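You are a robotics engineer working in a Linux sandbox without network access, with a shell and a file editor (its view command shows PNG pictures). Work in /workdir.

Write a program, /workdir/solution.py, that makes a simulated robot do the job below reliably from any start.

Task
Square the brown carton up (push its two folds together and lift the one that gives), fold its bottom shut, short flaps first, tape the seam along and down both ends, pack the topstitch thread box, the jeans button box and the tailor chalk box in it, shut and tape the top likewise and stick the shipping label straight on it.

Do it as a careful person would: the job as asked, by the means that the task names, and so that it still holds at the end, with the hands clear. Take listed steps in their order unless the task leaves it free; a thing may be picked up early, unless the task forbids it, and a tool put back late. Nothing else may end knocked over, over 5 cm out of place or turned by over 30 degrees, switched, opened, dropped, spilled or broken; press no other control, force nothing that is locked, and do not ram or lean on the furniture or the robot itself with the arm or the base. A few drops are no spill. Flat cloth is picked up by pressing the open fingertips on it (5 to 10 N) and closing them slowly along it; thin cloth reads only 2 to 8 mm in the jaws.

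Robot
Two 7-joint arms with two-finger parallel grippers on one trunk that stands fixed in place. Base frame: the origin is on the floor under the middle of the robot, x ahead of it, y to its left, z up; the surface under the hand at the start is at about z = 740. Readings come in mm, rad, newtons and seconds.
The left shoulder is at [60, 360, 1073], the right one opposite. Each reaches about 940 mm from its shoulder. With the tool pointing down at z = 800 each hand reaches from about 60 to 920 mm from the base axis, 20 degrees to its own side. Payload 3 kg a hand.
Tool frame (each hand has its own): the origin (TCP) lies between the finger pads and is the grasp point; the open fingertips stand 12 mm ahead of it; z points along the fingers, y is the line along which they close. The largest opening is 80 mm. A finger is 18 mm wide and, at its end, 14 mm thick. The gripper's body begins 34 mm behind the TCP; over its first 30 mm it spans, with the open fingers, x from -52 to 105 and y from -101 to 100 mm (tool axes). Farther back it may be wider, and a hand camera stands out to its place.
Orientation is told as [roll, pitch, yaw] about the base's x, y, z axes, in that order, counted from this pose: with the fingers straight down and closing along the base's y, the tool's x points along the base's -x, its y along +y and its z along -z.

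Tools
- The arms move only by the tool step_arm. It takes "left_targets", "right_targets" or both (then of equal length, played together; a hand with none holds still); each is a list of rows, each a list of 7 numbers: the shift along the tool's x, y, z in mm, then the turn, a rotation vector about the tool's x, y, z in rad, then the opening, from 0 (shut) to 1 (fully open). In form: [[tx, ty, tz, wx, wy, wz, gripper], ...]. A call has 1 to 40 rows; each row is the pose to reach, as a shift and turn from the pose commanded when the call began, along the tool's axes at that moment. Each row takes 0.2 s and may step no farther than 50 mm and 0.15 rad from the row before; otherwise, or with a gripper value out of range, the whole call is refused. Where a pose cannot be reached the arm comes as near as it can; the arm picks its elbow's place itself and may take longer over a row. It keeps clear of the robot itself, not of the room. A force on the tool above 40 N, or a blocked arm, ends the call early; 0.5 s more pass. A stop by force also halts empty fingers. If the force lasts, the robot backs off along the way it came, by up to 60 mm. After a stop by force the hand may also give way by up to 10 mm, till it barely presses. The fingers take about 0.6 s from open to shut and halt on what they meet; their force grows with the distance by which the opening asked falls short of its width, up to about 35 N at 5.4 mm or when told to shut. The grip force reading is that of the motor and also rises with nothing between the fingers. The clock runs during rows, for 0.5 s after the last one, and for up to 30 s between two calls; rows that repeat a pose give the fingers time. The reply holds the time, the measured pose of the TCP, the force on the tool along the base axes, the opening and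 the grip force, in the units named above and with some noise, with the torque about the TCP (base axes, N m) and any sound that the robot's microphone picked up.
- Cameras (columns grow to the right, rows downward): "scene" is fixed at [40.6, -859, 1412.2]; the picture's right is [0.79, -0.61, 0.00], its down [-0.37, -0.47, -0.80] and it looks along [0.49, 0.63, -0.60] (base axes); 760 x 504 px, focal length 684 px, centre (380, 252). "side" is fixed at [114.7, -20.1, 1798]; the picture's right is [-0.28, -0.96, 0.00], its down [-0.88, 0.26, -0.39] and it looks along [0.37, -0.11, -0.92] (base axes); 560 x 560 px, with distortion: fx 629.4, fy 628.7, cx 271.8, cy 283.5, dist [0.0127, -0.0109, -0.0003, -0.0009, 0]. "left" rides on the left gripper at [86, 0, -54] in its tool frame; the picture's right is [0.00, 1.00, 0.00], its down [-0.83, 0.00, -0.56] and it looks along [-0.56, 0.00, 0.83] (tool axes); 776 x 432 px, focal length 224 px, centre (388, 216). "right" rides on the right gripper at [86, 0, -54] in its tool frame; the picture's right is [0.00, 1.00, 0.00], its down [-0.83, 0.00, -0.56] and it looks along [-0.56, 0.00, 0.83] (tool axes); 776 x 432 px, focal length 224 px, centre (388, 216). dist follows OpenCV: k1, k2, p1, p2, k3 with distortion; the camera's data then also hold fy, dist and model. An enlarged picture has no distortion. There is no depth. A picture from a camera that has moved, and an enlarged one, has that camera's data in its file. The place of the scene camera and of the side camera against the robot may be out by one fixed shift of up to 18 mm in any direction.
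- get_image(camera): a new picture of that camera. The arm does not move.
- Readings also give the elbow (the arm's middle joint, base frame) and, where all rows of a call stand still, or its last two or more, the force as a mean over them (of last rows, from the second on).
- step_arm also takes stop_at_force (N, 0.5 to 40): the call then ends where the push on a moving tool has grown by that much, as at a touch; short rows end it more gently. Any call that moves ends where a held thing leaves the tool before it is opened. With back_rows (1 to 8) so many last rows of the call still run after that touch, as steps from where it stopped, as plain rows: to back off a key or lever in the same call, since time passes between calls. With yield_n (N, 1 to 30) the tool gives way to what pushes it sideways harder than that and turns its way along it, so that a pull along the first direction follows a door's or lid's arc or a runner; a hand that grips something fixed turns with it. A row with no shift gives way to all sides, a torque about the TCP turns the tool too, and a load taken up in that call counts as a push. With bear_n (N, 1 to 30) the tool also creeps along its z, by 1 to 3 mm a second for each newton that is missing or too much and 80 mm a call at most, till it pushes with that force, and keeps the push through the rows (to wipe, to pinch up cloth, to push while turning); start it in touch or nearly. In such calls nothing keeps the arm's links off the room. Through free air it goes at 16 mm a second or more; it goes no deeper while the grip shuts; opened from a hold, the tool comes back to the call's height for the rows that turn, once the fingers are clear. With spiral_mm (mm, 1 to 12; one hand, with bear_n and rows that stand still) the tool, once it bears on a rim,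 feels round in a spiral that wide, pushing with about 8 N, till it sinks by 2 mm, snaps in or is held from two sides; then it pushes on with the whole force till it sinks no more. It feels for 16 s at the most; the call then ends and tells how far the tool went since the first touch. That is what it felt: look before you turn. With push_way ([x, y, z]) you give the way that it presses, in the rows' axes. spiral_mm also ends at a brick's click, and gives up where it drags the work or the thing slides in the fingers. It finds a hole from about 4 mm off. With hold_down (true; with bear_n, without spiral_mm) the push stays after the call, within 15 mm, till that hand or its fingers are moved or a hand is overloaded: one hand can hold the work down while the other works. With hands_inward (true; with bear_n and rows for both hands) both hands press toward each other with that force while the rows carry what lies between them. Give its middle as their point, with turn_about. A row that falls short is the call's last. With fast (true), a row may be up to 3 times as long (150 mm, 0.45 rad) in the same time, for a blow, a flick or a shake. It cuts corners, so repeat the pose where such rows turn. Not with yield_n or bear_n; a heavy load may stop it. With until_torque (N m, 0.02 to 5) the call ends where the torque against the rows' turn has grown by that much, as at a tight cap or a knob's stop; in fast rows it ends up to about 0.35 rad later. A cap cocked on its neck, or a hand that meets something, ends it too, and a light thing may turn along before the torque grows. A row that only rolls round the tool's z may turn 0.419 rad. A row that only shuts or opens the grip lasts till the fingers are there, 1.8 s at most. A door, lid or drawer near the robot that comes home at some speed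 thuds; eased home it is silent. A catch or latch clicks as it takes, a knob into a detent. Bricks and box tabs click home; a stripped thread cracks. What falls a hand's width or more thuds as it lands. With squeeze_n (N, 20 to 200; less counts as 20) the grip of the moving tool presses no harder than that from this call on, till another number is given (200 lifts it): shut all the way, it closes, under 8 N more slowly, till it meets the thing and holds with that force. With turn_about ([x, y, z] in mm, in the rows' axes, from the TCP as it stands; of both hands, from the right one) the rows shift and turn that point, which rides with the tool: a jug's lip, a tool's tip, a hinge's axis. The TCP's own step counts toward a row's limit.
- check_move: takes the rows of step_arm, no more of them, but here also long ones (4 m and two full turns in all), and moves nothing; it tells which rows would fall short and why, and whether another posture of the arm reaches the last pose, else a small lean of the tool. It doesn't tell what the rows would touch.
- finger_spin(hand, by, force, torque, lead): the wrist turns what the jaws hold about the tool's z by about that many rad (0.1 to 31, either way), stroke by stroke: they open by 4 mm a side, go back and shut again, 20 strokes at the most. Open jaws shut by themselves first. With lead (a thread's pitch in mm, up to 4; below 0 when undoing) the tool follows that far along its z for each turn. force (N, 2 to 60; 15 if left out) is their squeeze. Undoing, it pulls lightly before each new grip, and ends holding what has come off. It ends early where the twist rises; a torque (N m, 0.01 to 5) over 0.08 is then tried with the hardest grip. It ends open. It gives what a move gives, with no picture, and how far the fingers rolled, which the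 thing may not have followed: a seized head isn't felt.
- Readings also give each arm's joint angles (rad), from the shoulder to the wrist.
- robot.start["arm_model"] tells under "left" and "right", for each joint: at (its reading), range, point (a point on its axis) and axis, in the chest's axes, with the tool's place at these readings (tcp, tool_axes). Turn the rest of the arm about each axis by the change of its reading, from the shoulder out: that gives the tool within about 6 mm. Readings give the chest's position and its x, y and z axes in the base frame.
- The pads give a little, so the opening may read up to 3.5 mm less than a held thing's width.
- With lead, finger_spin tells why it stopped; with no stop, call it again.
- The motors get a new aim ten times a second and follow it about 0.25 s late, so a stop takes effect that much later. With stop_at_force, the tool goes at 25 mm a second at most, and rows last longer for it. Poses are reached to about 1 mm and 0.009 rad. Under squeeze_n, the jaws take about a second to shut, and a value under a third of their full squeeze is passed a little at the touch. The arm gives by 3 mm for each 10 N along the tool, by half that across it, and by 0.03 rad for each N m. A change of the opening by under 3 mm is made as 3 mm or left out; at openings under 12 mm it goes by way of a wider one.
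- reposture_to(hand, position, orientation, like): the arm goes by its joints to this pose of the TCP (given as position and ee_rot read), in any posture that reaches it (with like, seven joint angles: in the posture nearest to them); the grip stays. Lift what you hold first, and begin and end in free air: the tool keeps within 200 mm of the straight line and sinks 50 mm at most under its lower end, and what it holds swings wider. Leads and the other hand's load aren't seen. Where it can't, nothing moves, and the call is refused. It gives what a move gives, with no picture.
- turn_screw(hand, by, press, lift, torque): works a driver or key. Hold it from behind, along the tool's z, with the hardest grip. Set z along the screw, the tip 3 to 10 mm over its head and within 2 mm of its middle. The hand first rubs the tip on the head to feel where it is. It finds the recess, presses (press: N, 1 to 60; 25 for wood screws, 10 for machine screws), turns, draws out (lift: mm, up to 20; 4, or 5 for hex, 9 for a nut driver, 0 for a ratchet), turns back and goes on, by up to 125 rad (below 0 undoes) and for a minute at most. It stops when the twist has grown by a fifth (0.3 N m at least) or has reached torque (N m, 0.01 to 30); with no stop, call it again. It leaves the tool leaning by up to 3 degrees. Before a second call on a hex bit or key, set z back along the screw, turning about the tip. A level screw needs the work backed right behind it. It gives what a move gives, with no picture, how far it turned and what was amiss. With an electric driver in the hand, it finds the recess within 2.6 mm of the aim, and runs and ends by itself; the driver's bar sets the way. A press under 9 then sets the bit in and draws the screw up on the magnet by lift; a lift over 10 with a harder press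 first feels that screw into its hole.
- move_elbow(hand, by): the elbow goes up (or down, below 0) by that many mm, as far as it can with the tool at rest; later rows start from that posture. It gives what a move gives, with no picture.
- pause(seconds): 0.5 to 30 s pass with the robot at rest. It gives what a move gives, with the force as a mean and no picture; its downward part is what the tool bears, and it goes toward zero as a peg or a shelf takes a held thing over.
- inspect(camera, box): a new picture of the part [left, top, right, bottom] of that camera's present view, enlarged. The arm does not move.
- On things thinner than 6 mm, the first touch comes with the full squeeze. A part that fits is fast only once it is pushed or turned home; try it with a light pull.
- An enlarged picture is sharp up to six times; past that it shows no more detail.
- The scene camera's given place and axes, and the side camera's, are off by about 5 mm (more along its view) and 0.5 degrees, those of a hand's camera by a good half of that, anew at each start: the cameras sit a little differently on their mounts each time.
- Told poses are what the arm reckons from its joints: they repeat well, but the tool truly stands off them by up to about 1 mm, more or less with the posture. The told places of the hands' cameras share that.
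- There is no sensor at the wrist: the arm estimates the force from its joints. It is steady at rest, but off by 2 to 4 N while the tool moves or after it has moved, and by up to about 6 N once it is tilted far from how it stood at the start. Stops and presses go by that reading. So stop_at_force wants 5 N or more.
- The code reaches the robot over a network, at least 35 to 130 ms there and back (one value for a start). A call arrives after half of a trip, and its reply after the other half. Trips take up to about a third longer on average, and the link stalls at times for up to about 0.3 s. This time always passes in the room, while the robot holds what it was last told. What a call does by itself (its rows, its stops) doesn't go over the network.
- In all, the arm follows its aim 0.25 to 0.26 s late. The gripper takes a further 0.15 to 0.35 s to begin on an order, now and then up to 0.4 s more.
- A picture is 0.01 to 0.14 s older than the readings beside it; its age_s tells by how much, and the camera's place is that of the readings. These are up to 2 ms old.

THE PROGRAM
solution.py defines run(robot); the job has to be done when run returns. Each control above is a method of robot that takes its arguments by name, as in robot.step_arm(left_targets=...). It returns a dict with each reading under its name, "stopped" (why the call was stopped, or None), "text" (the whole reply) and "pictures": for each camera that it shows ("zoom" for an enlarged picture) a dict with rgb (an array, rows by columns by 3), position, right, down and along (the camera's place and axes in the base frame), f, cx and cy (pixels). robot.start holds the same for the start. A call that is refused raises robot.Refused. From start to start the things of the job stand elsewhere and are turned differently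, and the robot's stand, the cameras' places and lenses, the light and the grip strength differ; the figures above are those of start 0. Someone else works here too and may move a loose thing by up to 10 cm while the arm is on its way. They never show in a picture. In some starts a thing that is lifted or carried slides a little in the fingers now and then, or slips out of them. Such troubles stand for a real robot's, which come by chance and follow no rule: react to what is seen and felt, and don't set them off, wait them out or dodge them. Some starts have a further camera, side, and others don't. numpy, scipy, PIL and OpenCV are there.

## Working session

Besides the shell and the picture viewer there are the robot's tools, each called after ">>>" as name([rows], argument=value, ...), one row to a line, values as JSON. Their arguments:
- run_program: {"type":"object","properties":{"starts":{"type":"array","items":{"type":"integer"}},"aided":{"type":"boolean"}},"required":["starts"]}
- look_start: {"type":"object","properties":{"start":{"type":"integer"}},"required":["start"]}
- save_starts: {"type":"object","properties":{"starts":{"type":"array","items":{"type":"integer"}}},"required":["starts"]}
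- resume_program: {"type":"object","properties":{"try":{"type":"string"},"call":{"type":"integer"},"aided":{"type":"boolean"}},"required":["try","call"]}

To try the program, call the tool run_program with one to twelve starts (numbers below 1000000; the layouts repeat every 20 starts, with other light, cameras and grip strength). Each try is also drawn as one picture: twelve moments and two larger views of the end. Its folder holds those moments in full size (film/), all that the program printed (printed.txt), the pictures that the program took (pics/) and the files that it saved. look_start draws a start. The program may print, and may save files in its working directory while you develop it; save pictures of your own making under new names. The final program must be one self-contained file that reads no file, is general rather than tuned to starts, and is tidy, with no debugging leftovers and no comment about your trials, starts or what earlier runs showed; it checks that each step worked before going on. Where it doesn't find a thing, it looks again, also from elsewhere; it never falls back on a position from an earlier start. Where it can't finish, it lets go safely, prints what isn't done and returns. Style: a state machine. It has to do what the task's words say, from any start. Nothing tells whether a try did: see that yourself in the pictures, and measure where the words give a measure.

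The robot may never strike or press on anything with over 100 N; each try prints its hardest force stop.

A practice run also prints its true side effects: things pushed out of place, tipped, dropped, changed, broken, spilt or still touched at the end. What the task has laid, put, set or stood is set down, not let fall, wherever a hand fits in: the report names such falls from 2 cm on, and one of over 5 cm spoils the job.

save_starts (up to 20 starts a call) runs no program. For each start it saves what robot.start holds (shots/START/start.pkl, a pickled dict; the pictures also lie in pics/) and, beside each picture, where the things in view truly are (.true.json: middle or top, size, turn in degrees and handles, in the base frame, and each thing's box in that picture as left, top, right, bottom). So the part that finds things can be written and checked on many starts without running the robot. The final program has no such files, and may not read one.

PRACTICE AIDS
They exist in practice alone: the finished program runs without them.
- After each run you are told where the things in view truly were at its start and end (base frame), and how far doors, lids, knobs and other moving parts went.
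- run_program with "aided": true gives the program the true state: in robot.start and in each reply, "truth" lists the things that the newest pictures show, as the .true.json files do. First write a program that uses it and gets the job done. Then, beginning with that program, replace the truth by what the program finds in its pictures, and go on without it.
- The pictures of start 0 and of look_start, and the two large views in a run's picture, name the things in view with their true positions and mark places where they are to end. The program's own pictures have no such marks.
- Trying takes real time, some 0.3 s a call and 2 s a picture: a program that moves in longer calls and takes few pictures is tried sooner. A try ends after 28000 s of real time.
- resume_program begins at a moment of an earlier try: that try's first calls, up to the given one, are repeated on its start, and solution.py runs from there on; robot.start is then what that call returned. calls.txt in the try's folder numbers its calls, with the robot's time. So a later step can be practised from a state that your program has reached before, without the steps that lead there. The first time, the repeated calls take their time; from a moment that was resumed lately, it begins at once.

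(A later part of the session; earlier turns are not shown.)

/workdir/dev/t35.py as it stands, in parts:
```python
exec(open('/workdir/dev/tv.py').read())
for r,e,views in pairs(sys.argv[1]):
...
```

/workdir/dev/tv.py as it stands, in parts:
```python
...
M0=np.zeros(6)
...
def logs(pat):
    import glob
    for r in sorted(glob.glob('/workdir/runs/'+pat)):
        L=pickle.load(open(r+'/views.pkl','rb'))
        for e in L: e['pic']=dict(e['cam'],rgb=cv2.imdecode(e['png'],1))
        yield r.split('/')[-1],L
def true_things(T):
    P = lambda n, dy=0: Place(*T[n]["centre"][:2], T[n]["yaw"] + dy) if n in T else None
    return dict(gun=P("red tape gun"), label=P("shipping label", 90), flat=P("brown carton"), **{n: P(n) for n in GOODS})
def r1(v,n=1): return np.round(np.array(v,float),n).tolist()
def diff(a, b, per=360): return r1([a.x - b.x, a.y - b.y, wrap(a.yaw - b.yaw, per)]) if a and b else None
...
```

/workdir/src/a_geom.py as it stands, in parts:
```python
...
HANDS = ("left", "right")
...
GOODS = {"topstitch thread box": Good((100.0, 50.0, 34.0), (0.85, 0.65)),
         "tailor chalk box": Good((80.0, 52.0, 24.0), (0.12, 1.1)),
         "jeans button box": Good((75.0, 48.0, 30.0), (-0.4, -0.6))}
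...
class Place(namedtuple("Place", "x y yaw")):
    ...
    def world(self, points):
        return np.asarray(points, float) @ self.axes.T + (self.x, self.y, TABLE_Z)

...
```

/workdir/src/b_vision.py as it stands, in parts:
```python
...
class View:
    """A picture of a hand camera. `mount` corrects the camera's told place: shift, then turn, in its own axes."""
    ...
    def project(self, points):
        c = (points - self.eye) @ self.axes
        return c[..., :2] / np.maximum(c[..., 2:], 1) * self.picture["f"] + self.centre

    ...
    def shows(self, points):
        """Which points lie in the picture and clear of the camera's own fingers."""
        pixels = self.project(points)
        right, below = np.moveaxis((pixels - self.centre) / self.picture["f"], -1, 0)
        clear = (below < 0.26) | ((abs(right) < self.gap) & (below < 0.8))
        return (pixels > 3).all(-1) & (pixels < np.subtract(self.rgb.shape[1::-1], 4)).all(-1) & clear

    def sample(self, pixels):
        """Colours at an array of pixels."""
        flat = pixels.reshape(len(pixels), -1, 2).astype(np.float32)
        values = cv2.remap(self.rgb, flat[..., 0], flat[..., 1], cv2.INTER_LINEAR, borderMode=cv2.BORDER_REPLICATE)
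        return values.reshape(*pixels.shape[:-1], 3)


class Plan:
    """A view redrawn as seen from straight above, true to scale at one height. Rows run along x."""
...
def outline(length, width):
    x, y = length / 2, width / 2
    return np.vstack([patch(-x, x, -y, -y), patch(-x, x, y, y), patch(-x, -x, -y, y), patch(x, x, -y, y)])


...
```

View /workdir/v/a.png

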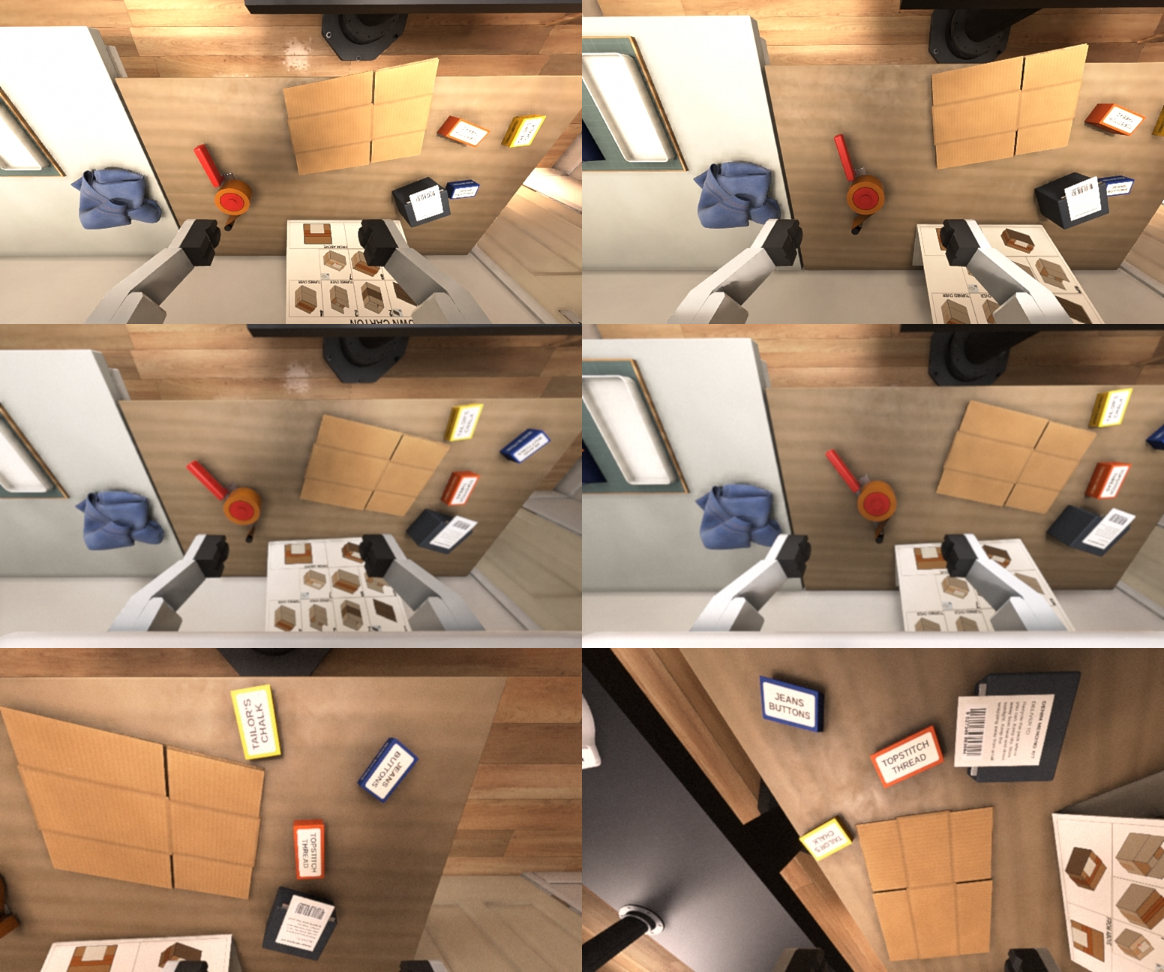

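```bash
cd /workdir; python3 - <<'E'
import pickle,glob,numpy as np
for d in sorted(glob.glob('/workdir/runs/076*')):
    R=pickle.load(open(d+'/replies.pkl','rb'))
    print(d[-2:],[r['right_grip_width'] for r in R if r['control']=='pause' and r['state'] in('short_flaps','long_flaps','pack') and r['right_grip_width']<12],[r['left_grip_width'] for r in R if r['control']=='pause' and r['state']=='stand_up'][:1])
E
cat > dev/t36.py <<'E'
exec(open('/workdir/dev/tv.py').read())
ch=lambda c:-np.diff(np.log(c),axis=-1)
for r,L in logs(sys.argv[1]):
  for h in HANDS:
    E=[e for e in L if e['state']=='survey' and e['hand']==h and e['table']]
    if not E: continue
    e=E[0] if h=='left' else E[-1]; v=View(e['pic'],M0,80); T=true_things(e['truth']); out=[]
    P=Plan(v,(e['table'][0]+20,e['table'][0]+400),(-500,250),0,6); tab=np.median(P.chroma[P.valid],0)
    for n in GOODS:
        l,w,hh=GOODS[n].size
        if T[n] is None: continue
        pts=lambda d:T[n].world(np.insert(outline(l-d,w-d),2,hh,1))
        if not v.shows(pts(5)).all(): continue
        wh=v.sample(v.project(pts(19))); rim=v.sample(v.project(pts(5)))
        out.append('%s w%s %3d r%s'%(n[:3],str(r1(np.median(ch(wh),0),2)).replace(' ',''),np.median(wh[:,0]),str(r1(np.median(ch(rim),0),1)).replace(' ','')))
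    print(r[-2:],h[0],'tab',r1(tab,2),*out)
E
python3 dev/t36.py '07[26]*' | grep -v "^.. r tab \[[0-9., -]*\]$"
```

```text
14 [3.2, 3.2, 3.2] [3.2]
18 [3.2, 3.2, 3.2] [3.2]
45 [3.4, 3.4, 7.6, 7.6, 3.2] [3.2]
50 [3.3, 3.3] [3.3]
51 [3.1, 3.1, 3.1] [3.1]
52 [3.3, 3.3, 3.6] [3.3]
53 [3.2, 3.2, 3.2] [3.5]
55 [3.4] [3.4]
56 [3.4, 3.4, 4.0] [3.4]
57 [] []
14 l tab [0.24, 0.37] top w[0.08,0.18] 222 r[0.9,0.8] tai w[0.01,0.1] 240 r[0.2,1.2] jea w[0.0,0.03] 242 r[-0.1,-0.4]
14 r tab [0.24, 0.37] jea w[-0.0,0.03] 243 r[-0.0,-0.1]
18 l tab [0.17, 0.29] top w[0.23,0.19] 172 r[0.2,0.3] tai w[-0.01,0.01] 258 r[0.0,0.6] jea w[-0.01,-0.0] 249 r[-0.0,-0.3]
18 r tab [0.21, 0.3] tai w[0.0,0.06] 262 r[0.0,0.7]
41 l tab [0.19, 0.29] top w[-0.01,0.03] 258 r[0.7,0.5] tai w[0.01,0.07] 253 r[0.1,0.9] jea w[-0.01,-0.0] 259 r[-0.1,-0.4]
41 r tab [0.21, 0.32] top w[0.03,0.04] 259 r[0.6,0.5] jea w[-0.01,-0.01] 252 r[-0.1,-0.3]
43 l tab [0.19, 0.29] top w[0.04,0.02] 241 r[0.7,0.5]
43 r tab [0.16, 0.28] top w[0.09,0.07] 247 r[0.4,0.3] jea w[-0.03,-0.01] 244 r[-0.1,-0.3]
44 l tab [0.2, 0.3] top w[0.05,0.08] 230 r[0.4,0.4] tai w[0.03,0.09] 244 r[0.2,0.8] jea w[0.01,0.02] 232 r[-0.0,-0.1]
45 l tab [0.21, 0.31] tai w[0.0,0.03] 262 r[0.1,1.0] jea w[0.06,0.11] 248 r[-0.1,-0.4]
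46 l tab [0.18, 0.28] top w[0.04,0.07] 254 r[0.8,0.6] tai w[-0.0,0.01] 258 r[0.1,0.4] jea w[-0.03,-0.05] 222 r[0.1,0.1]
46 r tab [0.22, 0.31] jea w[0.0,-0.02] 235 r[0.1,0.0]
49 l tab [0.17, 0.23] top w[0.01,0.03] 232 r[0.3,0.2] tai w[0.0,0.35] 259 r[0.1,0.2] jea w[0.02,-0.03] 186 r[0.0,-0.0]
49 r tab [0.26, 0.31] top w[0.06,0.03] 240 r[0.6,0.4] tai w[0.02,0.18] 241 r[0.1,0.5]
14 l tab [0.24, 0.37] top w[0.08,0.17] 222 r[0.9,0.8] tai w[0.02,0.1] 240 r[0.2,1.2] jea w[0.0,0.03] 242 r[-0.1,-0.4]
14 r tab [0.24, 0.37] jea w[-0.0,0.04] 247 r[-0.0,-0.1]
18 l tab [0.17, 0.29] top w[0.27,0.21] 162 r[0.2,0.3] tai w[-0.01,0.01] 258 r[0.0,0.6] jea w[-0.02,-0.01] 244 r[-0.0,-0.2]
18 r tab [0.21, 0.3] tai w[0.0,0.07] 262 r[0.0,0.7]
45 l tab [0.21, 0.31] tai w[0.0,0.03] 262 r[0.1,1.0] jea w[0.06,0.11] 248 r[-0.1,-0.4]
50 l tab [0.15, 0.37] top w[0.01,0.05] 245 r[0.7,0.6] tai w[0.03,0.19] 186 r[0.2,0.5] jea w[-0.05,-0.01] 240 r[0.1,0.1]
50 r tab [0.24, 0.43] jea w[0.01,0.03] 252 r[-0.0,-0.3]
51 l tab [0.19, 0.32] top w[0.11,0.13] 238 r[0.7,0.5] tai w[0.05,0.06] 259 r[0.1,0.9]
52 l tab [0.17, 0.25] top w[0.0,0.03] 260 r[0.6,0.4] tai w[0.0,0.01] 262 r[0.0,0.8] jea w[-0.0,-0.0] 260 r[-0.1,-0.3]
52 r tab [0.16, 0.23] tai w[0.01,0.14] 242 r[0.1,0.5] jea w[-0.02,-0.02] 214 r[-0.0,-0.2]
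53 l tab [0.17, 0.32] top w[0.05,0.12] 240 r[0.5,0.3] tai w[-0.02,0.04] 255 r[0.1,1.0] jea w[-0.02,-0.0] 256 r[-0.1,-0.4]
53 r tab [0.26, 0.39] tai w[0.04,0.1] 256 r[0.2,0.9] jea w[0.03,0.04] 251 r[0.1,-0.2]
55 l tab [0.25, 0.31] top w[0.01,0.01] 262 r[0.7,0.6] tai w[0.08,0.11] 250 r[0.3,0.9] jea w[0.13,0.14] 201 r[0.1,-0.3]
56 l tab [0.2, 0.28] top w[0.07,0.09] 241 r[0.8,0.5] tai w[0.04,0.09] 257 r[0.2,0.2]
56 r tab [0.16, 0.27] jea w[-0.01,-0.02] 227 r[-0.0,-0.1]
57 l tab [0.29, 0.32] top w[0.09,0.11] 262 r[0.8,0.5] tai w[0.0,0.06] 262 r[0.1,0.7] jea w[0.06,0.08] 256 r[0.1,-0.1]
57 r tab [0.21, 0.27] tai w[0.0,0.12] 262 r[0.1,0.5]
```

```bash
cd /workdir; ls; wc -l src/*.py; cat dev/build; cat dev/sub | head -60
```

```text
__pycache__
data
dev
pics
runs
shots
solution.py
src
start0
v
   127 src/a_geom.py
   517 src/b_vision.py
   183 src/c_arms.py
   272 src/d_paths.py
   738 src/e_job.py
   135 src/z_dev.py
  1972 total
#!/usr/bin/env python3
# build [final] [stop=a,b] [truth=1] [maxfail=n] [resume=runs/xxx:call]
import sys,re,pickle,py_compile
o=dict(a.split('=') if '=' in a else (a,1) for a in sys.argv[1:])
s=''.join(open(f'/workdir/src/{f}.py').read() for f in ('a_geom','b_vision','c_arms','d_paths','e_job'))
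if 'final' in o:
    s=re.sub(r'\n +self\.note\(.*','',s).replace('''
    def note(self, *words):
        pass
''','')
else:
    states=sorted(set(re.findall(r'return "(\w+)"',s)+re.findall(r'else "(\w+)"\n',s)+['survey'])-{'done'})
    res='None'
    if 'resume' in o:
        d,n=o['resume'].split(':'); S=pickle.load(open(f'/workdir/runs/{d}/snap.pkl','rb')); res='(%s,%s)'%(n,re.sub(r",'survey':<function.*?0x\w+>",'',S[max(k for k in S if k<=int(n))]))
    s+='\nSTATES=%r; STOP=%r; VERBOSE=%s; MAXFAIL=%s; RESUME=%s\n'%(states,o.get('stop','').split(','),o.get('v',0),o.get('maxfail',2),res)+open('/workdir/src/z_dev.py').read()
if 'exp' in o: s+=open('/workdir/dev/%s.py'%o['exp']).read()
open('/workdir/solution.py','w').write(s); 
try: compile(s,'solution.py','exec')
except SyntaxError as e: print('SYNTAX',e.lineno,e.msg,(e.text or '')[:150])
#!/usr/bin/env python3
# sub file  (stdin: blocks "<<<<\nold\n====\nnew\n>>>>"), each old must match exactly once
import sys,re
t=sys.stdin.read(); f=None
for m in re.finditer(r'^@@ (?:src/)?(\w+)(?:\.py)?$|^<<<<\n(.*?)^====\n(.*?)^>>>>$',t,re.S|re.M):
    if m.group(1): f='/workdir/src/'+m.group(1)+'.py'; continue
    s=open(f).read(); old,new=m.group(2),m.group(3)
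    if '\n....\n' in old:
        a,b=old.split('\n....\n'); 
        if s.count(a)!=1: print('FAIL start',s.count(a),a[:70]); continue
        i=s.index(a); j=s.find(b,i+len(a))
        if j<0: print('FAIL end',b[:70]); continue
        s=s[:i]+new+s[j+len(b):]
    else:
        if s.count(old)!=1: old,new=old[:-1],new[:-1]
        if s.count(old)!=1: print('FAIL',s.count(old),old[:70]); continue
        s=s.replace(old,new)
    open(f,'w').write(s)
```

```bash
cd /workdir; cat src/a_geom.py
```

```text
"""Sets up, packs, tapes and labels a carton with two arms.

Lengths are in mm and angles in degrees. Heights called h are counted from the table top.
"""
from collections import namedtuple
from itertools import product

import cv2
import numpy as np
from scipy.optimize import least_squares
from scipy.spatial.transform import Rotation

X, Y, Z = np.eye(3)
HANDS = ("left", "right")
SIDE = {"left": 1, "right": -1}

TABLE_Z, TABLE_DEPTH, TABLE_WIDTH = 740.0, 700.0, 1200.0
LENGTH, WIDTH, FLAP = 223.0, 154.0, 76.0    # the carton, between the middles of its walls
LONG_HINGE, SHORT_HINGE = 51.0, 47.0        # from half the height of the walls
LABEL_SIZE, FEEDER_HEIGHT, TAPE_WIDTH = (114.0, 76.0), 75.0, 48.0

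Stance = namedtuple("Stance", "middle top")     # heights of the middle of the walls and of the shut upper end
BOTTOM_UP, UPRIGHT = Stance(126.0, 179.0), Stance(51.0, 104.0)

Good = namedtuple("Good", "size colour")    # colour: log(red / green), log(green / blue)
GOODS = {"topstitch thread box": Good((100.0, 50.0, 34.0), (0.85, 0.65)),
         "tailor chalk box": Good((80.0, 52.0, 24.0), (0.12, 1.1)),
         "jeans button box": Good((75.0, 48.0, 30.0), (-0.4, -0.6))}


class Setback(Exception):
    """A step did not work."""


class Refusal(Setback):
    """The robot did not take a call, and nothing moved."""


# ---------------------------------------------------------------- geometry

def vec(*values):
    return np.array(values, float)


def norm(v):
    return np.linalg.norm(v, axis=-1)


def unit(v):
    v = np.asarray(v, float)
    return v / norm(v)[..., None]


def sin(angle):
    return np.sin(np.radians(angle))


def cos(angle):
    return np.cos(np.radians(angle))


def wrap(angle, period=360, about=0):
    """The angle, changed by whole periods so as to lie nearest to `about`."""
    return about + (angle - about + period / 2) % period - period / 2


def rot(axis, angle):
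    return Rotation.from_rotvec(unit(axis) * np.radians(angle)).as_matrix()


def rotvec(R):
    return Rotation.from_matrix(R).as_rotvec()


def down(yaw):
    """Tool axes with the fingers straight down; the camera looks toward `yaw`."""
    return rot(Z, yaw) @ np.diag([-1.0, 1.0, -1.0])


def frame(fingers, closing):
    """Tool axes from the way the fingers point and the line along which they close."""
    z = unit(fingers)
    y = unit(closing - z * (closing @ z))
    return np.column_stack([np.cross(y, z), y, z])


def grid(*axes):
    return np.stack(np.meshgrid(*axes, indexing="ij"), -1).reshape(-1, len(axes))


def span(low, high, step):
    return np.linspace(low, high, int(np.ceil(abs(high - low) / step)) + 1)


def around(place, radius):
    return (place.x - radius, place.x + radius), (place.y - radius, place.y + radius)


class Place(namedtuple("Place", "x y yaw")):
    """A frame on the table top: x along the thing, y to the left of that, z up."""

    @property
    def axes(self):
        c, s = cos(self.yaw), sin(self.yaw)
        return np.array([[c, -s, 0], [s, c, 0], [0, 0, 1]])

    def world(self, points):
        return np.asarray(points, float) @ self.axes.T + (self.x, self.y, TABLE_Z)

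    def local(self, points):
        return (np.asarray(points, float) - (self.x, self.y, TABLE_Z)) @ self.axes

    def moved(self, along=0, across=0, turn=0):
        return Place(*self.world((along, across, 0))[:2], self.yaw + turn)

    def facing(self, yaw, period=180):
        """The same place of a symmetric thing, told with the yaw nearest to this one."""
        return Place(self.x, self.y, wrap(self.yaw, period, yaw))

    def toward(self, other, part):
        return Place(*(np.add(self, part * np.subtract(other, self))))

    def distance(self, other):
        return np.hypot(self.x - other.x, self.y - other.y)

    def near(self, other, distance, angle):
        return self.distance(other) < distance and abs(wrap(self.yaw - other.yaw)) < angle
```

```bash
cd /workdir; cat src/b_vision.py | head -420
```

```text
# ---------------------------------------------------------------- pictures

class View:
    """A picture of a hand camera. `mount` corrects the camera's told place: shift, then turn, in its own axes."""

    def __init__(self, picture, mount, opening=80):
        self.picture, self.gap = picture, opening / 220 - 0.04
        self.centre = vec(picture["cx"], picture["cy"]) - 0.5
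        self.rgb = cv2.GaussianBlur(picture["rgb"].astype(np.float32) + 8, (0, 0), 0.7)
        self.set_mount(mount)

    def set_mount(self, mount):
        told = np.column_stack([self.picture[k] for k in ("right", "down", "along")])
        self.eye = self.picture["position"] + told @ mount[:3]
        self.axes = told @ Rotation.from_rotvec(np.radians(mount[3:])).as_matrix()

    def project(self, points):
        c = (points - self.eye) @ self.axes
        return c[..., :2] / np.maximum(c[..., 2:], 1) * self.picture["f"] + self.centre

    def scale(self, points):
        """Pixels for each mm."""
        return self.picture["f"] / np.maximum((points - self.eye) @ self.axes[:, 2], 1)

    def shows(self, points):
        """Which points lie in the picture and clear of the camera's own fingers."""
        pixels = self.project(points)
        right, below = np.moveaxis((pixels - self.centre) / self.picture["f"], -1, 0)
        clear = (below < 0.26) | ((abs(right) < self.gap) & (below < 0.8))
        return (pixels > 3).all(-1) & (pixels < np.subtract(self.rgb.shape[1::-1], 4)).all(-1) & clear

    def sample(self, pixels):
        """Colours at an array of pixels."""
        flat = pixels.reshape(len(pixels), -1, 2).astype(np.float32)
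        values = cv2.remap(self.rgb, flat[..., 0], flat[..., 1], cv2.INTER_LINEAR, borderMode=cv2.BORDER_REPLICATE)
        return values.reshape(*pixels.shape[:-1], 3)


class Plan:
    """A view redrawn as seen from straight above, true to scale at one height. Rows run along x."""

    def __init__(self, view, xs, ys, h, step):
        self.xs, self.ys, self.step = np.arange(*xs, step), np.arange(*ys, step), step
        points = grid(self.xs, self.ys, [TABLE_Z + h]).reshape(len(self.xs), len(self.ys), 3)
        self.log, self.valid = np.log(view.sample(view.project(points))), view.shows(points)
        self.chroma = -np.diff(self.log, axis=-1)

    def like(self, colour, spread):
        return np.exp(-0.5 * (norm(self.chroma - colour) / spread) ** 2)

    def white(self):
        return self.like((0.01, 0.03), 0.14)

    def above_surroundings(self, values, radius, amount):
        """From 0 to 1: whether the values lie below or above those around them."""
        values = values.astype(np.float32)
        return 0.5 + 0.5 * np.tanh((values - cv2.GaussianBlur(values, (0, 0), radius / self.step)) / amount)

    def match(self, layers, yaws):
        """The place at which a pattern fits best, and its score.

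        A layer is a map from 0 to 1 and the points of the pattern at which it should be high; the worst layer counts.
        """
        layers = [(np.where(self.valid, values, 0.3).astype(np.float32), points) for values, points in layers]
        half = int(max(norm(points).max() for _, points in layers) / self.step) + 2
        best = (0.0, Place(0, 0, 0))
        for yaw in yaws:
            scores = []
            for values, points in layers:
                cells = np.rint(points @ rot(Z, yaw)[:2, :2].T / self.step).astype(int) + half
                kernel = np.zeros((2 * half + 1,) * 2, np.float32)
                np.add.at(kernel, tuple(cells.T), 1 / len(cells))
                scores.append(cv2.filter2D(values, -1, kernel, borderType=cv2.BORDER_CONSTANT))
            score = 0.8 * np.min(scores, 0) + 0.2 * np.mean(scores, 0)
            i, j = np.unravel_index(score.argmax(), score.shape)
            if score[i, j] > best[0]:
                best = (float(score[i, j]), Place(self.xs[i], self.ys[j], yaw))
        return best


def patch(x0, x1, y0, y1):
    return grid(span(x0, x1, 2.5), span(y0, y1, 2.5))


def outline(length, width):
    x, y = length / 2, width / 2
    return np.vstack([patch(-x, x, -y, -y), patch(-x, x, y, y), patch(-x, -x, -y, y), patch(x, x, -y, y)])


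def circle(x, y, radius, count=24):
    angles = np.arange(count) * 360 / count
    return np.column_stack([x + radius * cos(angles), y + radius * sin(angles)])


# ---------------------------------------------------------------- fitting wire models

Shape = namedtuple("Shape", "edges faces")      # edges: pairs of points; faces: parallelograms that hide what is behind
Fit = namedtuple("Fit", "place extras score matches")


def loop(corners):
    corners = np.asarray(corners, float)
    return list(np.stack([corners, np.roll(corners, -1, 0)], 1))


def rectangle(x0, x1, y0, y1, h):
    return np.array([(x0, y0, h), (x1, y0, h), (x1, y1, h), (x0, y1, h)], float)


def ring(x, y, radius, h):
    return loop([(*point, h) for point in circle(x, y, radius)])


def unhidden(points, eye, faces):
    """Which points can be seen from the eye past the faces."""
    free = np.ones(len(points), bool)
    rays = points - eye
    for corner, a, _, b in faces:
        sides = np.array([a - corner, b - corner])
        normal = np.cross(*sides)
        part = (corner - eye) @ normal / (rays @ normal + 1e-9)
        inside = (eye + part[:, None] * rays - corner) @ np.linalg.pinv(sides)
        free &= ~((part > 0) & ((1 - part) * norm(rays) > 4) & (inside > 0.005).all(1) & (inside < 0.995).all(1))
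    return free


class Wire:
    """Points along the edges of a model that one view can see. Its values are x, y, yaw and the model's extras."""

    def __init__(self, view, model, values):
        self.view, self.model = view, model
        shape, place = model(*values[3:]), Place(*values[:3])
        eye = place.local(view.eye)
        counts = [max(1, int(norm(b - a) / min(5, norm(eye) / 70))) for a, b in shape.edges]
        self.edge = np.repeat(np.arange(len(counts)), counts)
        self.part = np.concatenate([(np.arange(n) + 0.5) / n for n in counts])[:, None]
        points = self.local(values)[0]
        seen = view.shows(place.world(points)) & unhidden(points, eye, shape.faces)
        self.edge, self.part, self.share = self.edge[seen], self.part[seen], seen.mean()

    def local(self, values):
        a, b = np.array(self.model(*values[3:]).edges)[self.edge].transpose(1, 0, 2)
        return a + self.part * (b - a), unit(b - a)

    def pixels(self, values):
        return self.view.project(Place(*values[:3]).world(self.local(values)[0]))

    def probe(self, values, offsets):
        """Looks across the edges. Gives pixels, normals, pixels per mm and the strength of an edge at each offset."""
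        points, ways = self.local(values)
        place = Place(*values[:3])
        pixels = self.view.project(place.world(points))
        along = unit(self.view.project(place.world(points + ways)) - pixels + 1e-9)
        normals = along[:, ::-1] * (1, -1)
        scale = self.view.scale(place.world(points))
        shift = offsets[None, :, None] * (scale[:, None] * normals)[:, None]
        before, after = (sum(self.view.sample(pixels[:, None] + shift + (k * along + s * normals)[:, None])
                             for k in (-2, 0, 2)) for s in (-1, 1))
        steep = norm(after - before) + norm(np.diff(after - before, axis=-1))
        peaks = steep >= cv2.dilate(steep, np.ones((1, 2 * int(4 / scale.mean()) + 3), np.uint8))
        peaks[:, [0, -1]] = False
        ratio = np.log(after / before)
        size = norm(ratio) + 2 * norm(np.diff(ratio, axis=-1))
        return pixels, normals, scale, peaks * size ** 2 / (size ** 2 + 0.12 ** 2)


def fit(views, model, guess, spread, blurs=(4, 2.5, 1.5, 1, 0.7)):
    """Draws a wire model onto the edges in some views. `spread` tells how far each value may be from the guess."""
    guess, spread = np.array(guess, float), np.array(spread, float)
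    values = guess.copy()
    for blur in blurs:
        wires = [wire for wire in (Wire(view, model, values) for view in views) if len(wire.edge) > 10]
        if not wires:
            return Fit(Place(*guess[:3]), guess[3:], 0.0, None)
        offsets = span(-3 * blur, 3 * blur, 0.25)
        pixels, normals, scale, strength = map(np.concatenate, zip(*(wire.probe(values, offsets) for wire in wires)))
        moved = [np.concatenate([wire.pixels(values + 0.1 * e) for wire in wires]) for e in np.eye(len(values))]
        slopes = (((np.array(moved) - pixels) * normals).sum(-1) * 10 / scale).T
        change = np.zeros(len(values))
        for _ in range(6):
            pull = strength * np.exp(-0.5 * ((offsets - (slopes @ change)[:, None]) / blur) ** 2)
            total = pull.sum(1)
            aims, weights = pull @ offsets / (total + 1e-9), total / (total + 0.3)
            weighted = slopes.T * weights / (4 * blur ** 2)
            change = np.linalg.solve(weighted @ slopes + np.diag(spread ** -2),
                                     weighted @ aims + (guess - values) / spread ** 2)
        values += change
    score = np.mean((strength * (abs(offsets - (slopes @ change)[:, None]) < 1.6)).max(1)) * min(1, len(pixels) / 30)
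    matches = (wires[0], pixels + (aims * scale)[:, None] * normals, normals * (weights / scale)[:, None])
    return Fit(Place(*values[:3]), values[3:], float(score), matches)


class EdgeMaps:
    """For some views: how well an edge in each of twelve directions is borne out near each pixel."""

    def __init__(self, views):
        self.views, self.maps = views, []
        for view in views:
            log = np.log(view.rgb)
            channels = np.dstack([log, 1.5 * np.diff(log, axis=-1)])
            maps = []
            for angle in range(0, 180, 15):
                along, across = (grid(*[np.arange(-5, 6)] * 2)[:, ::-1] @ rot(Z, angle)[:2, :2]).T
                kernel = (across * np.exp(-0.5 * (along / 2.2) ** 2 - 0.5 * (across / 0.9) ** 2)).reshape(11, 11)
                maps.append(norm(cv2.filter2D(channels, -1, 2 * kernel / abs(kernel).sum())))
            size = np.array(maps)
            strength = size ** 2 / (size ** 2 + 0.12 ** 2) * (size / (size.max(0) + 1e-6)) ** 4
            self.maps.append(np.array([cv2.GaussianBlur(cv2.dilate(each, np.ones((3, 3))), (0, 0), 1.2)
                                       for each in strength]) - 0.3)

    def evidence(self, model, values, shifts=np.zeros((1, 3))):
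        """How much speaks for a model with these values, at each of some shifts."""
        place, total = Place(*values[:3]), 0
        for view, maps in zip(self.views, self.maps):
            points, ways = (each[::2] for each in Wire(view, model, values).local(values))
            right, below = (view.project(place.world(points + ways)) - view.project(place.world(points))).T
            direction = np.rint(np.degrees(np.arctan2(below, right)) / 15).astype(int) % 12
            u, v = np.rint(view.project(place.world(points) + shifts[:, None])).astype(int).T
            total += maps[direction[:, None], v.clip(0, maps.shape[1] - 1), u.clip(0, maps.shape[2] - 1)].sum(0)
        return total

    def locate(self, model, guess, extras, reach, turn):
        """The evidence for the best place about the guess, and the values there."""
        shifts = grid(span(-reach, reach, 5), span(-reach, reach, 5), [0])
        options = []
        for yaw in guess.yaw + span(-turn, turn, 3):
            evidence = self.evidence(model, vec(guess.x, guess.y, yaw, *extras), shifts)
            options.append((evidence.max(), (*(shifts[evidence.argmax(), :2] + guess[:2]), yaw, *extras)))
        return max(options)

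    def settle(self, model, values, spread, ranges):
        """Fits the model, after trying each of its last values over the whole of its range."""
        values = np.array(values)
        for _ in range(2):
            for index, trials in enumerate(ranges, len(values) - len(ranges)):
                options = np.repeat([values], len(trials) + 1, 0)
                options[1:, index] = trials
                values = max(options, key=lambda each: self.evidence(model, each)[0] - 0.03 * abs(each - values).sum())
            found = fit(self.views, model, values, spread, (4, 2.5, 1.5, 1.2))
            values = vec(*found.place, *found.extras)
        return self.evidence(model, values)[0], found

    def seek(self, model, guess, shapes, spread, ranges):
        """The best fit of a hinged model, near the guess or else farther off. `shapes` are likely sets of its extras."""
        for reach, turn in ((25, 9), (130, 39)):
            starts = sorted((self.locate(model, guess, extras, reach, turn) for extras in shapes), reverse=True)
            _, found = max((self.settle(model, values, spread, ranges) for _, values in starts[:2]), key=lambda s: s[0])
            if found.score > 0.62:
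                break
        return found if found.score > 0.5 else None


def pads_model(rise):
    """The outline of the pads of the open fingers, in the tool's frame."""
    half = np.array([(9.1, 42, 10.3), (9.1, 49.2, 10.3), (9.1, 49.2, -3.8), (-9.7, 48.9, -3.8), (-9.7, 42, -3.8)])
    return Shape([edge for s in (-1, 1) for edge in loop(half * (1, s, 1) + rise * Z)[:-1]], [])


def find_pads(picture, p, R):
    """The camera's own open fingers. The picture is told in the frame of the tool, which is at p with the axes R."""
    axes = {key: picture[key] @ R for key in ("right", "down", "along")}
    view = View({**picture, **axes, "position": (picture["position"] - p) @ R + TABLE_Z * Z}, np.zeros(6), 1000)
    return best_of(fit([view], pads_model, (x, 0, 0, z), (4, 4, 0.5, 4), (3, 2, 1.2, 0.7, 0.4))
                   for x, z in product((-2, 2), (-4, 0, 4)))


def calibrate(sightings, pads):
    """The cameras' mounts with which the pads are where they belong and each thing is at one place; and these places.

    A sighting is the hand, the thing's name and its fit.
    """
    places = {name: found.place for _, name, found in sightings}
    names = list(places)

    def misses(found, mount, values):
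        wire, pixels, normals = found.matches
        wire.view.set_mount(mount)
        return ((wire.pixels(values) - pixels) * normals).sum(1)

    def errors(values):
        mounts = dict(zip(HANDS, values[:12].reshape(2, 6)))
        parts = [values[:12] / np.tile((1, 1, 1, 0.12, 0.12, 0.12), 2)]
        parts += [misses(found, mounts[hand], np.zeros(4)) for hand, found in pads.items() if found.score > 0.85]
        for hand, name, found in sightings:
            x, y, yaw = values[12:].reshape(-1, 3)[names.index(name)]
            parts.append(0.5 * misses(found, mounts[hand], (x, y, wrap(yaw, 180, found.place.yaw))))
        return np.concatenate(parts)

    start = np.concatenate([np.zeros(12)] + [places[name] for name in names])
    values = least_squares(errors, start, loss="soft_l1", max_nfev=25).x
    return dict(zip(HANDS, values[:12].reshape(2, 6))), dict(zip(names, map(Place._make, values[12:].reshape(-1, 3))))


# ---------------------------------------------------------------- the things of the job

Lying = namedtuple("Lying", "place angle score")
Carton = namedtuple("Carton", "place skew short long score")    # flap angles, inward: at -x and +x, at -y and +y


def good_model(name):
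    length, width, height = GOODS[name].size
    top = rectangle(-length / 2, length / 2, -width / 2, width / 2, height)
    paper = rectangle(5.7 - length / 2, length / 2 - 5.7, 5.7 - width / 2, width / 2 - 5.7, height)
    return lambda: Shape(loop(top) + loop(paper), [])


def label_model():
    """The label on its feeder; x points from the free edge of the label over the feeder."""
    x, y = np.divide(LABEL_SIZE, 2)
    return Shape(loop(rectangle(-x - 1, x - 1, -y, y, FEEDER_HEIGHT)), [])


def gun_model():
    """The tape gun on its side; x points from the handle to the roller."""
    top, bottom = rectangle(-150.5, -23.5, -26.5, -6, 43), rectangle(-150.5, -23.5, -26.5, -6, 13)
    rings = ring(36.8, 9.3, 37.7, 53.3) + ring(36.8, 9.3, 54, 52.5) + ring(139.5, -49, 12, 55)
    sides = [np.array([a, b, b - 30 * Z, a - 30 * Z]) for a, b in loop(top)]
    return Shape(rings + loop(top) + loop(bottom)[::2], [top] + sides)


def overturned_gun_model():
    """The tape gun with its side plate up. It rests on the hub of the roll and the end of the handle."""
    plate = np.array([(-38, 30, 55), (-38, -25, 55), (66, -25, 55), (146, 46, 55), (138, 55, 55), (96, 44, 55)], float)
    edges = loop(plate) + loop(rectangle(-150.5, -44, 8, 28, 42)) + ring(35, -9, 52, 52)[14:23] + ring(35, -9, 35, 52)[14:23]
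    return Shape(list(np.array(edges) @ (np.eye(3) + 0.065 * np.outer(X, Z))), [])


def flat_model():
    """The flat carton about the middle of its lower long wall; x points across the folds, to the long upper panel."""
    edges = []
    for s in (-1, 1):
        edges += [((-107, s * 123, 7), (36, s * 123, 12)), ((42, s * 127, 12), (257, s * 127, 12))]
        edges += [((x, s * 52, h), (x, s * 123, h)) for x, h in ((-107, 7), (36, 12), (42, 12), (257, 12))]
    edges += [((x, -46, h), (x, 46, h)) for x, h in ((-110, 7), (260, 12))]
    return Shape(list(np.array(edges, float)), [])


def tube_model(angle):
    """The lying carton with its short walls at this angle, in the frame of the flat one."""
    rise = WIDTH * vec(cos(angle), 0, sin(angle))
    folds = np.array([-LENGTH / 2 * X, LENGTH / 2 * X, LENGTH / 2 * X + rise, rise - LENGTH / 2 * X]) + 2 * Z
    edges, faces = [], []
    for (a, b), hinge in zip(loop(folds), (LONG_HINGE, SHORT_HINGE) * 2):
        end, inset = (hinge + FLAP) * Y, 4 * unit(b - a)
        faces.append(np.array([a - end, b - end, b + end, a + end]))
        edges += [(a - 123 * Y, a + 123 * Y)] + [(a + inset + s * end, b - inset + s * end) for s in (-1, 1)]
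    return Shape(edges, faces)


def carton_model(stance):
    """The standing carton. Its extras are the skew of its short walls and the angles of the upper flaps."""
    def model(skew, *angles):
        shear = np.eye(3) + np.outer(X, Y) * sin(skew)
        edges, faces = [], []
        for out, angle in zip((-X, X, -Y, Y), angles):
            depth, breadth, hinge = (LENGTH, WIDTH, SHORT_HINGE) if out[0] else (WIDTH, LENGTH, LONG_HINGE)
            side, middle, top = shear @ np.cross(Z, out), shear @ out * depth / 2, Z * (stance.middle + hinge)
            a, b = (middle + 1.5 * out + side * s * (breadth / 2 + 1.5) for s in (-1, 1))
            c, d = (middle + top + side * s * (breadth / 2 - 4) for s in (-1, 1))
            flap = FLAP * (Z * cos(angle) - out * sin(angle))
            faces += [np.array([a, b, b + top, a + top]), np.array([c, d, d + flap, c + flap])]
            edges += [(a + 2 * Z, b + 2 * Z), (a + 2 * Z, a + Z * (stance.middle + SHORT_HINGE)), *loop(faces[-1])]
        return Shape(edges, faces)
    return model


def sealed_model(stance):
    """The carton with its upper end taped. Its extra is the skew of its short walls."""
    def model(skew):
        top = rectangle(-LENGTH / 2 - 1.5, LENGTH / 2 + 1.5, -WIDTH / 2 - 1.5, WIDTH / 2 + 1.5, stance.top)
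        top[:, 0] += top[:, 1] * sin(skew)
        foot = top * (1, 1, 0) + 2 * Z
        tape = rectangle(-LENGTH / 2, LENGTH / 2, -TAPE_WIDTH / 2, TAPE_WIDTH / 2, stance.top)
        walls = [np.array([*upper, *lower[::-1]]) for upper, lower in zip(loop(top), loop(foot))]
        return Shape(loop(top) + loop(foot) + list(zip(top, foot)) + loop(tape)[::2], [top] + walls)
    return model


def find_lying(views, guess):
    """The place of the lying carton and the angle of its short walls, or None."""
    flat = best_of(find_flat(view, *around(guess.moved(75), 330)) for view in views)
    flat = flat and fit(views, flat_model, flat.place, (5, 5, 3))
    if flat and flat.score > 0.62:
        return Lying(flat.place.facing(-90, 360), 2, flat.score)
    tube = EdgeMaps(views).seek(tube_model, guess, [[a] for a in span(5, 110, 7)], (8, 8, 4, 5), [span(2, 130, 2)])
    return tube and Lying(tube.place.facing(-90, 360), max(2, tube.extras[0]), tube.score)


def find_carton(views, guess, stance):
    shapes = [(0, short, short, long, long) for short, long in ((0, 0), (0, -40), (95, 0), (95, -40), (95, 52))]
    found = EdgeMaps(views).seek(carton_model(stance), guess, shapes, (8, 8, 4, 3, 6, 6, 6, 6),
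                                 [span(-30, 110, 5)] * 2 + [span(-70, 90, 5)] * 2)
    if found is None:
        return None
    place = found.place.facing(-36)
    order = 1 if abs(place.yaw - found.place.yaw) < 90 else -1
    return Carton(place, found.extras[0], found.extras[1:3][::order], found.extras[3:][::order], found.score)


def find_sealed(views, guess, stance):
    """The carton, if tape holds its upper end shut."""
    found = EdgeMaps(views).seek(sealed_model(stance), guess, [[0]], (8, 8, 4, 3), [])
    if found and max(tape_share(view, found.place, seam_points(stance)) for view in views) > 0.25:
        return Carton(found.place.facing(guess.yaw), found.extras[0], (90, 90), (90, 90), found.score)
    return None


def seam_points(stance):
    return grid(span(-100, 100, 8), (-12, 12), [stance.top])


def tail_points(stance, end):
    return grid([end * (LENGTH / 2 + 1.5)], (-8, 8), stance.top - span(12, 40, 4))


def tape_share(view, place, points):
    """The share of these points on the carton that is more orange than the card to the sides of the tape."""
    def orange(where):
```

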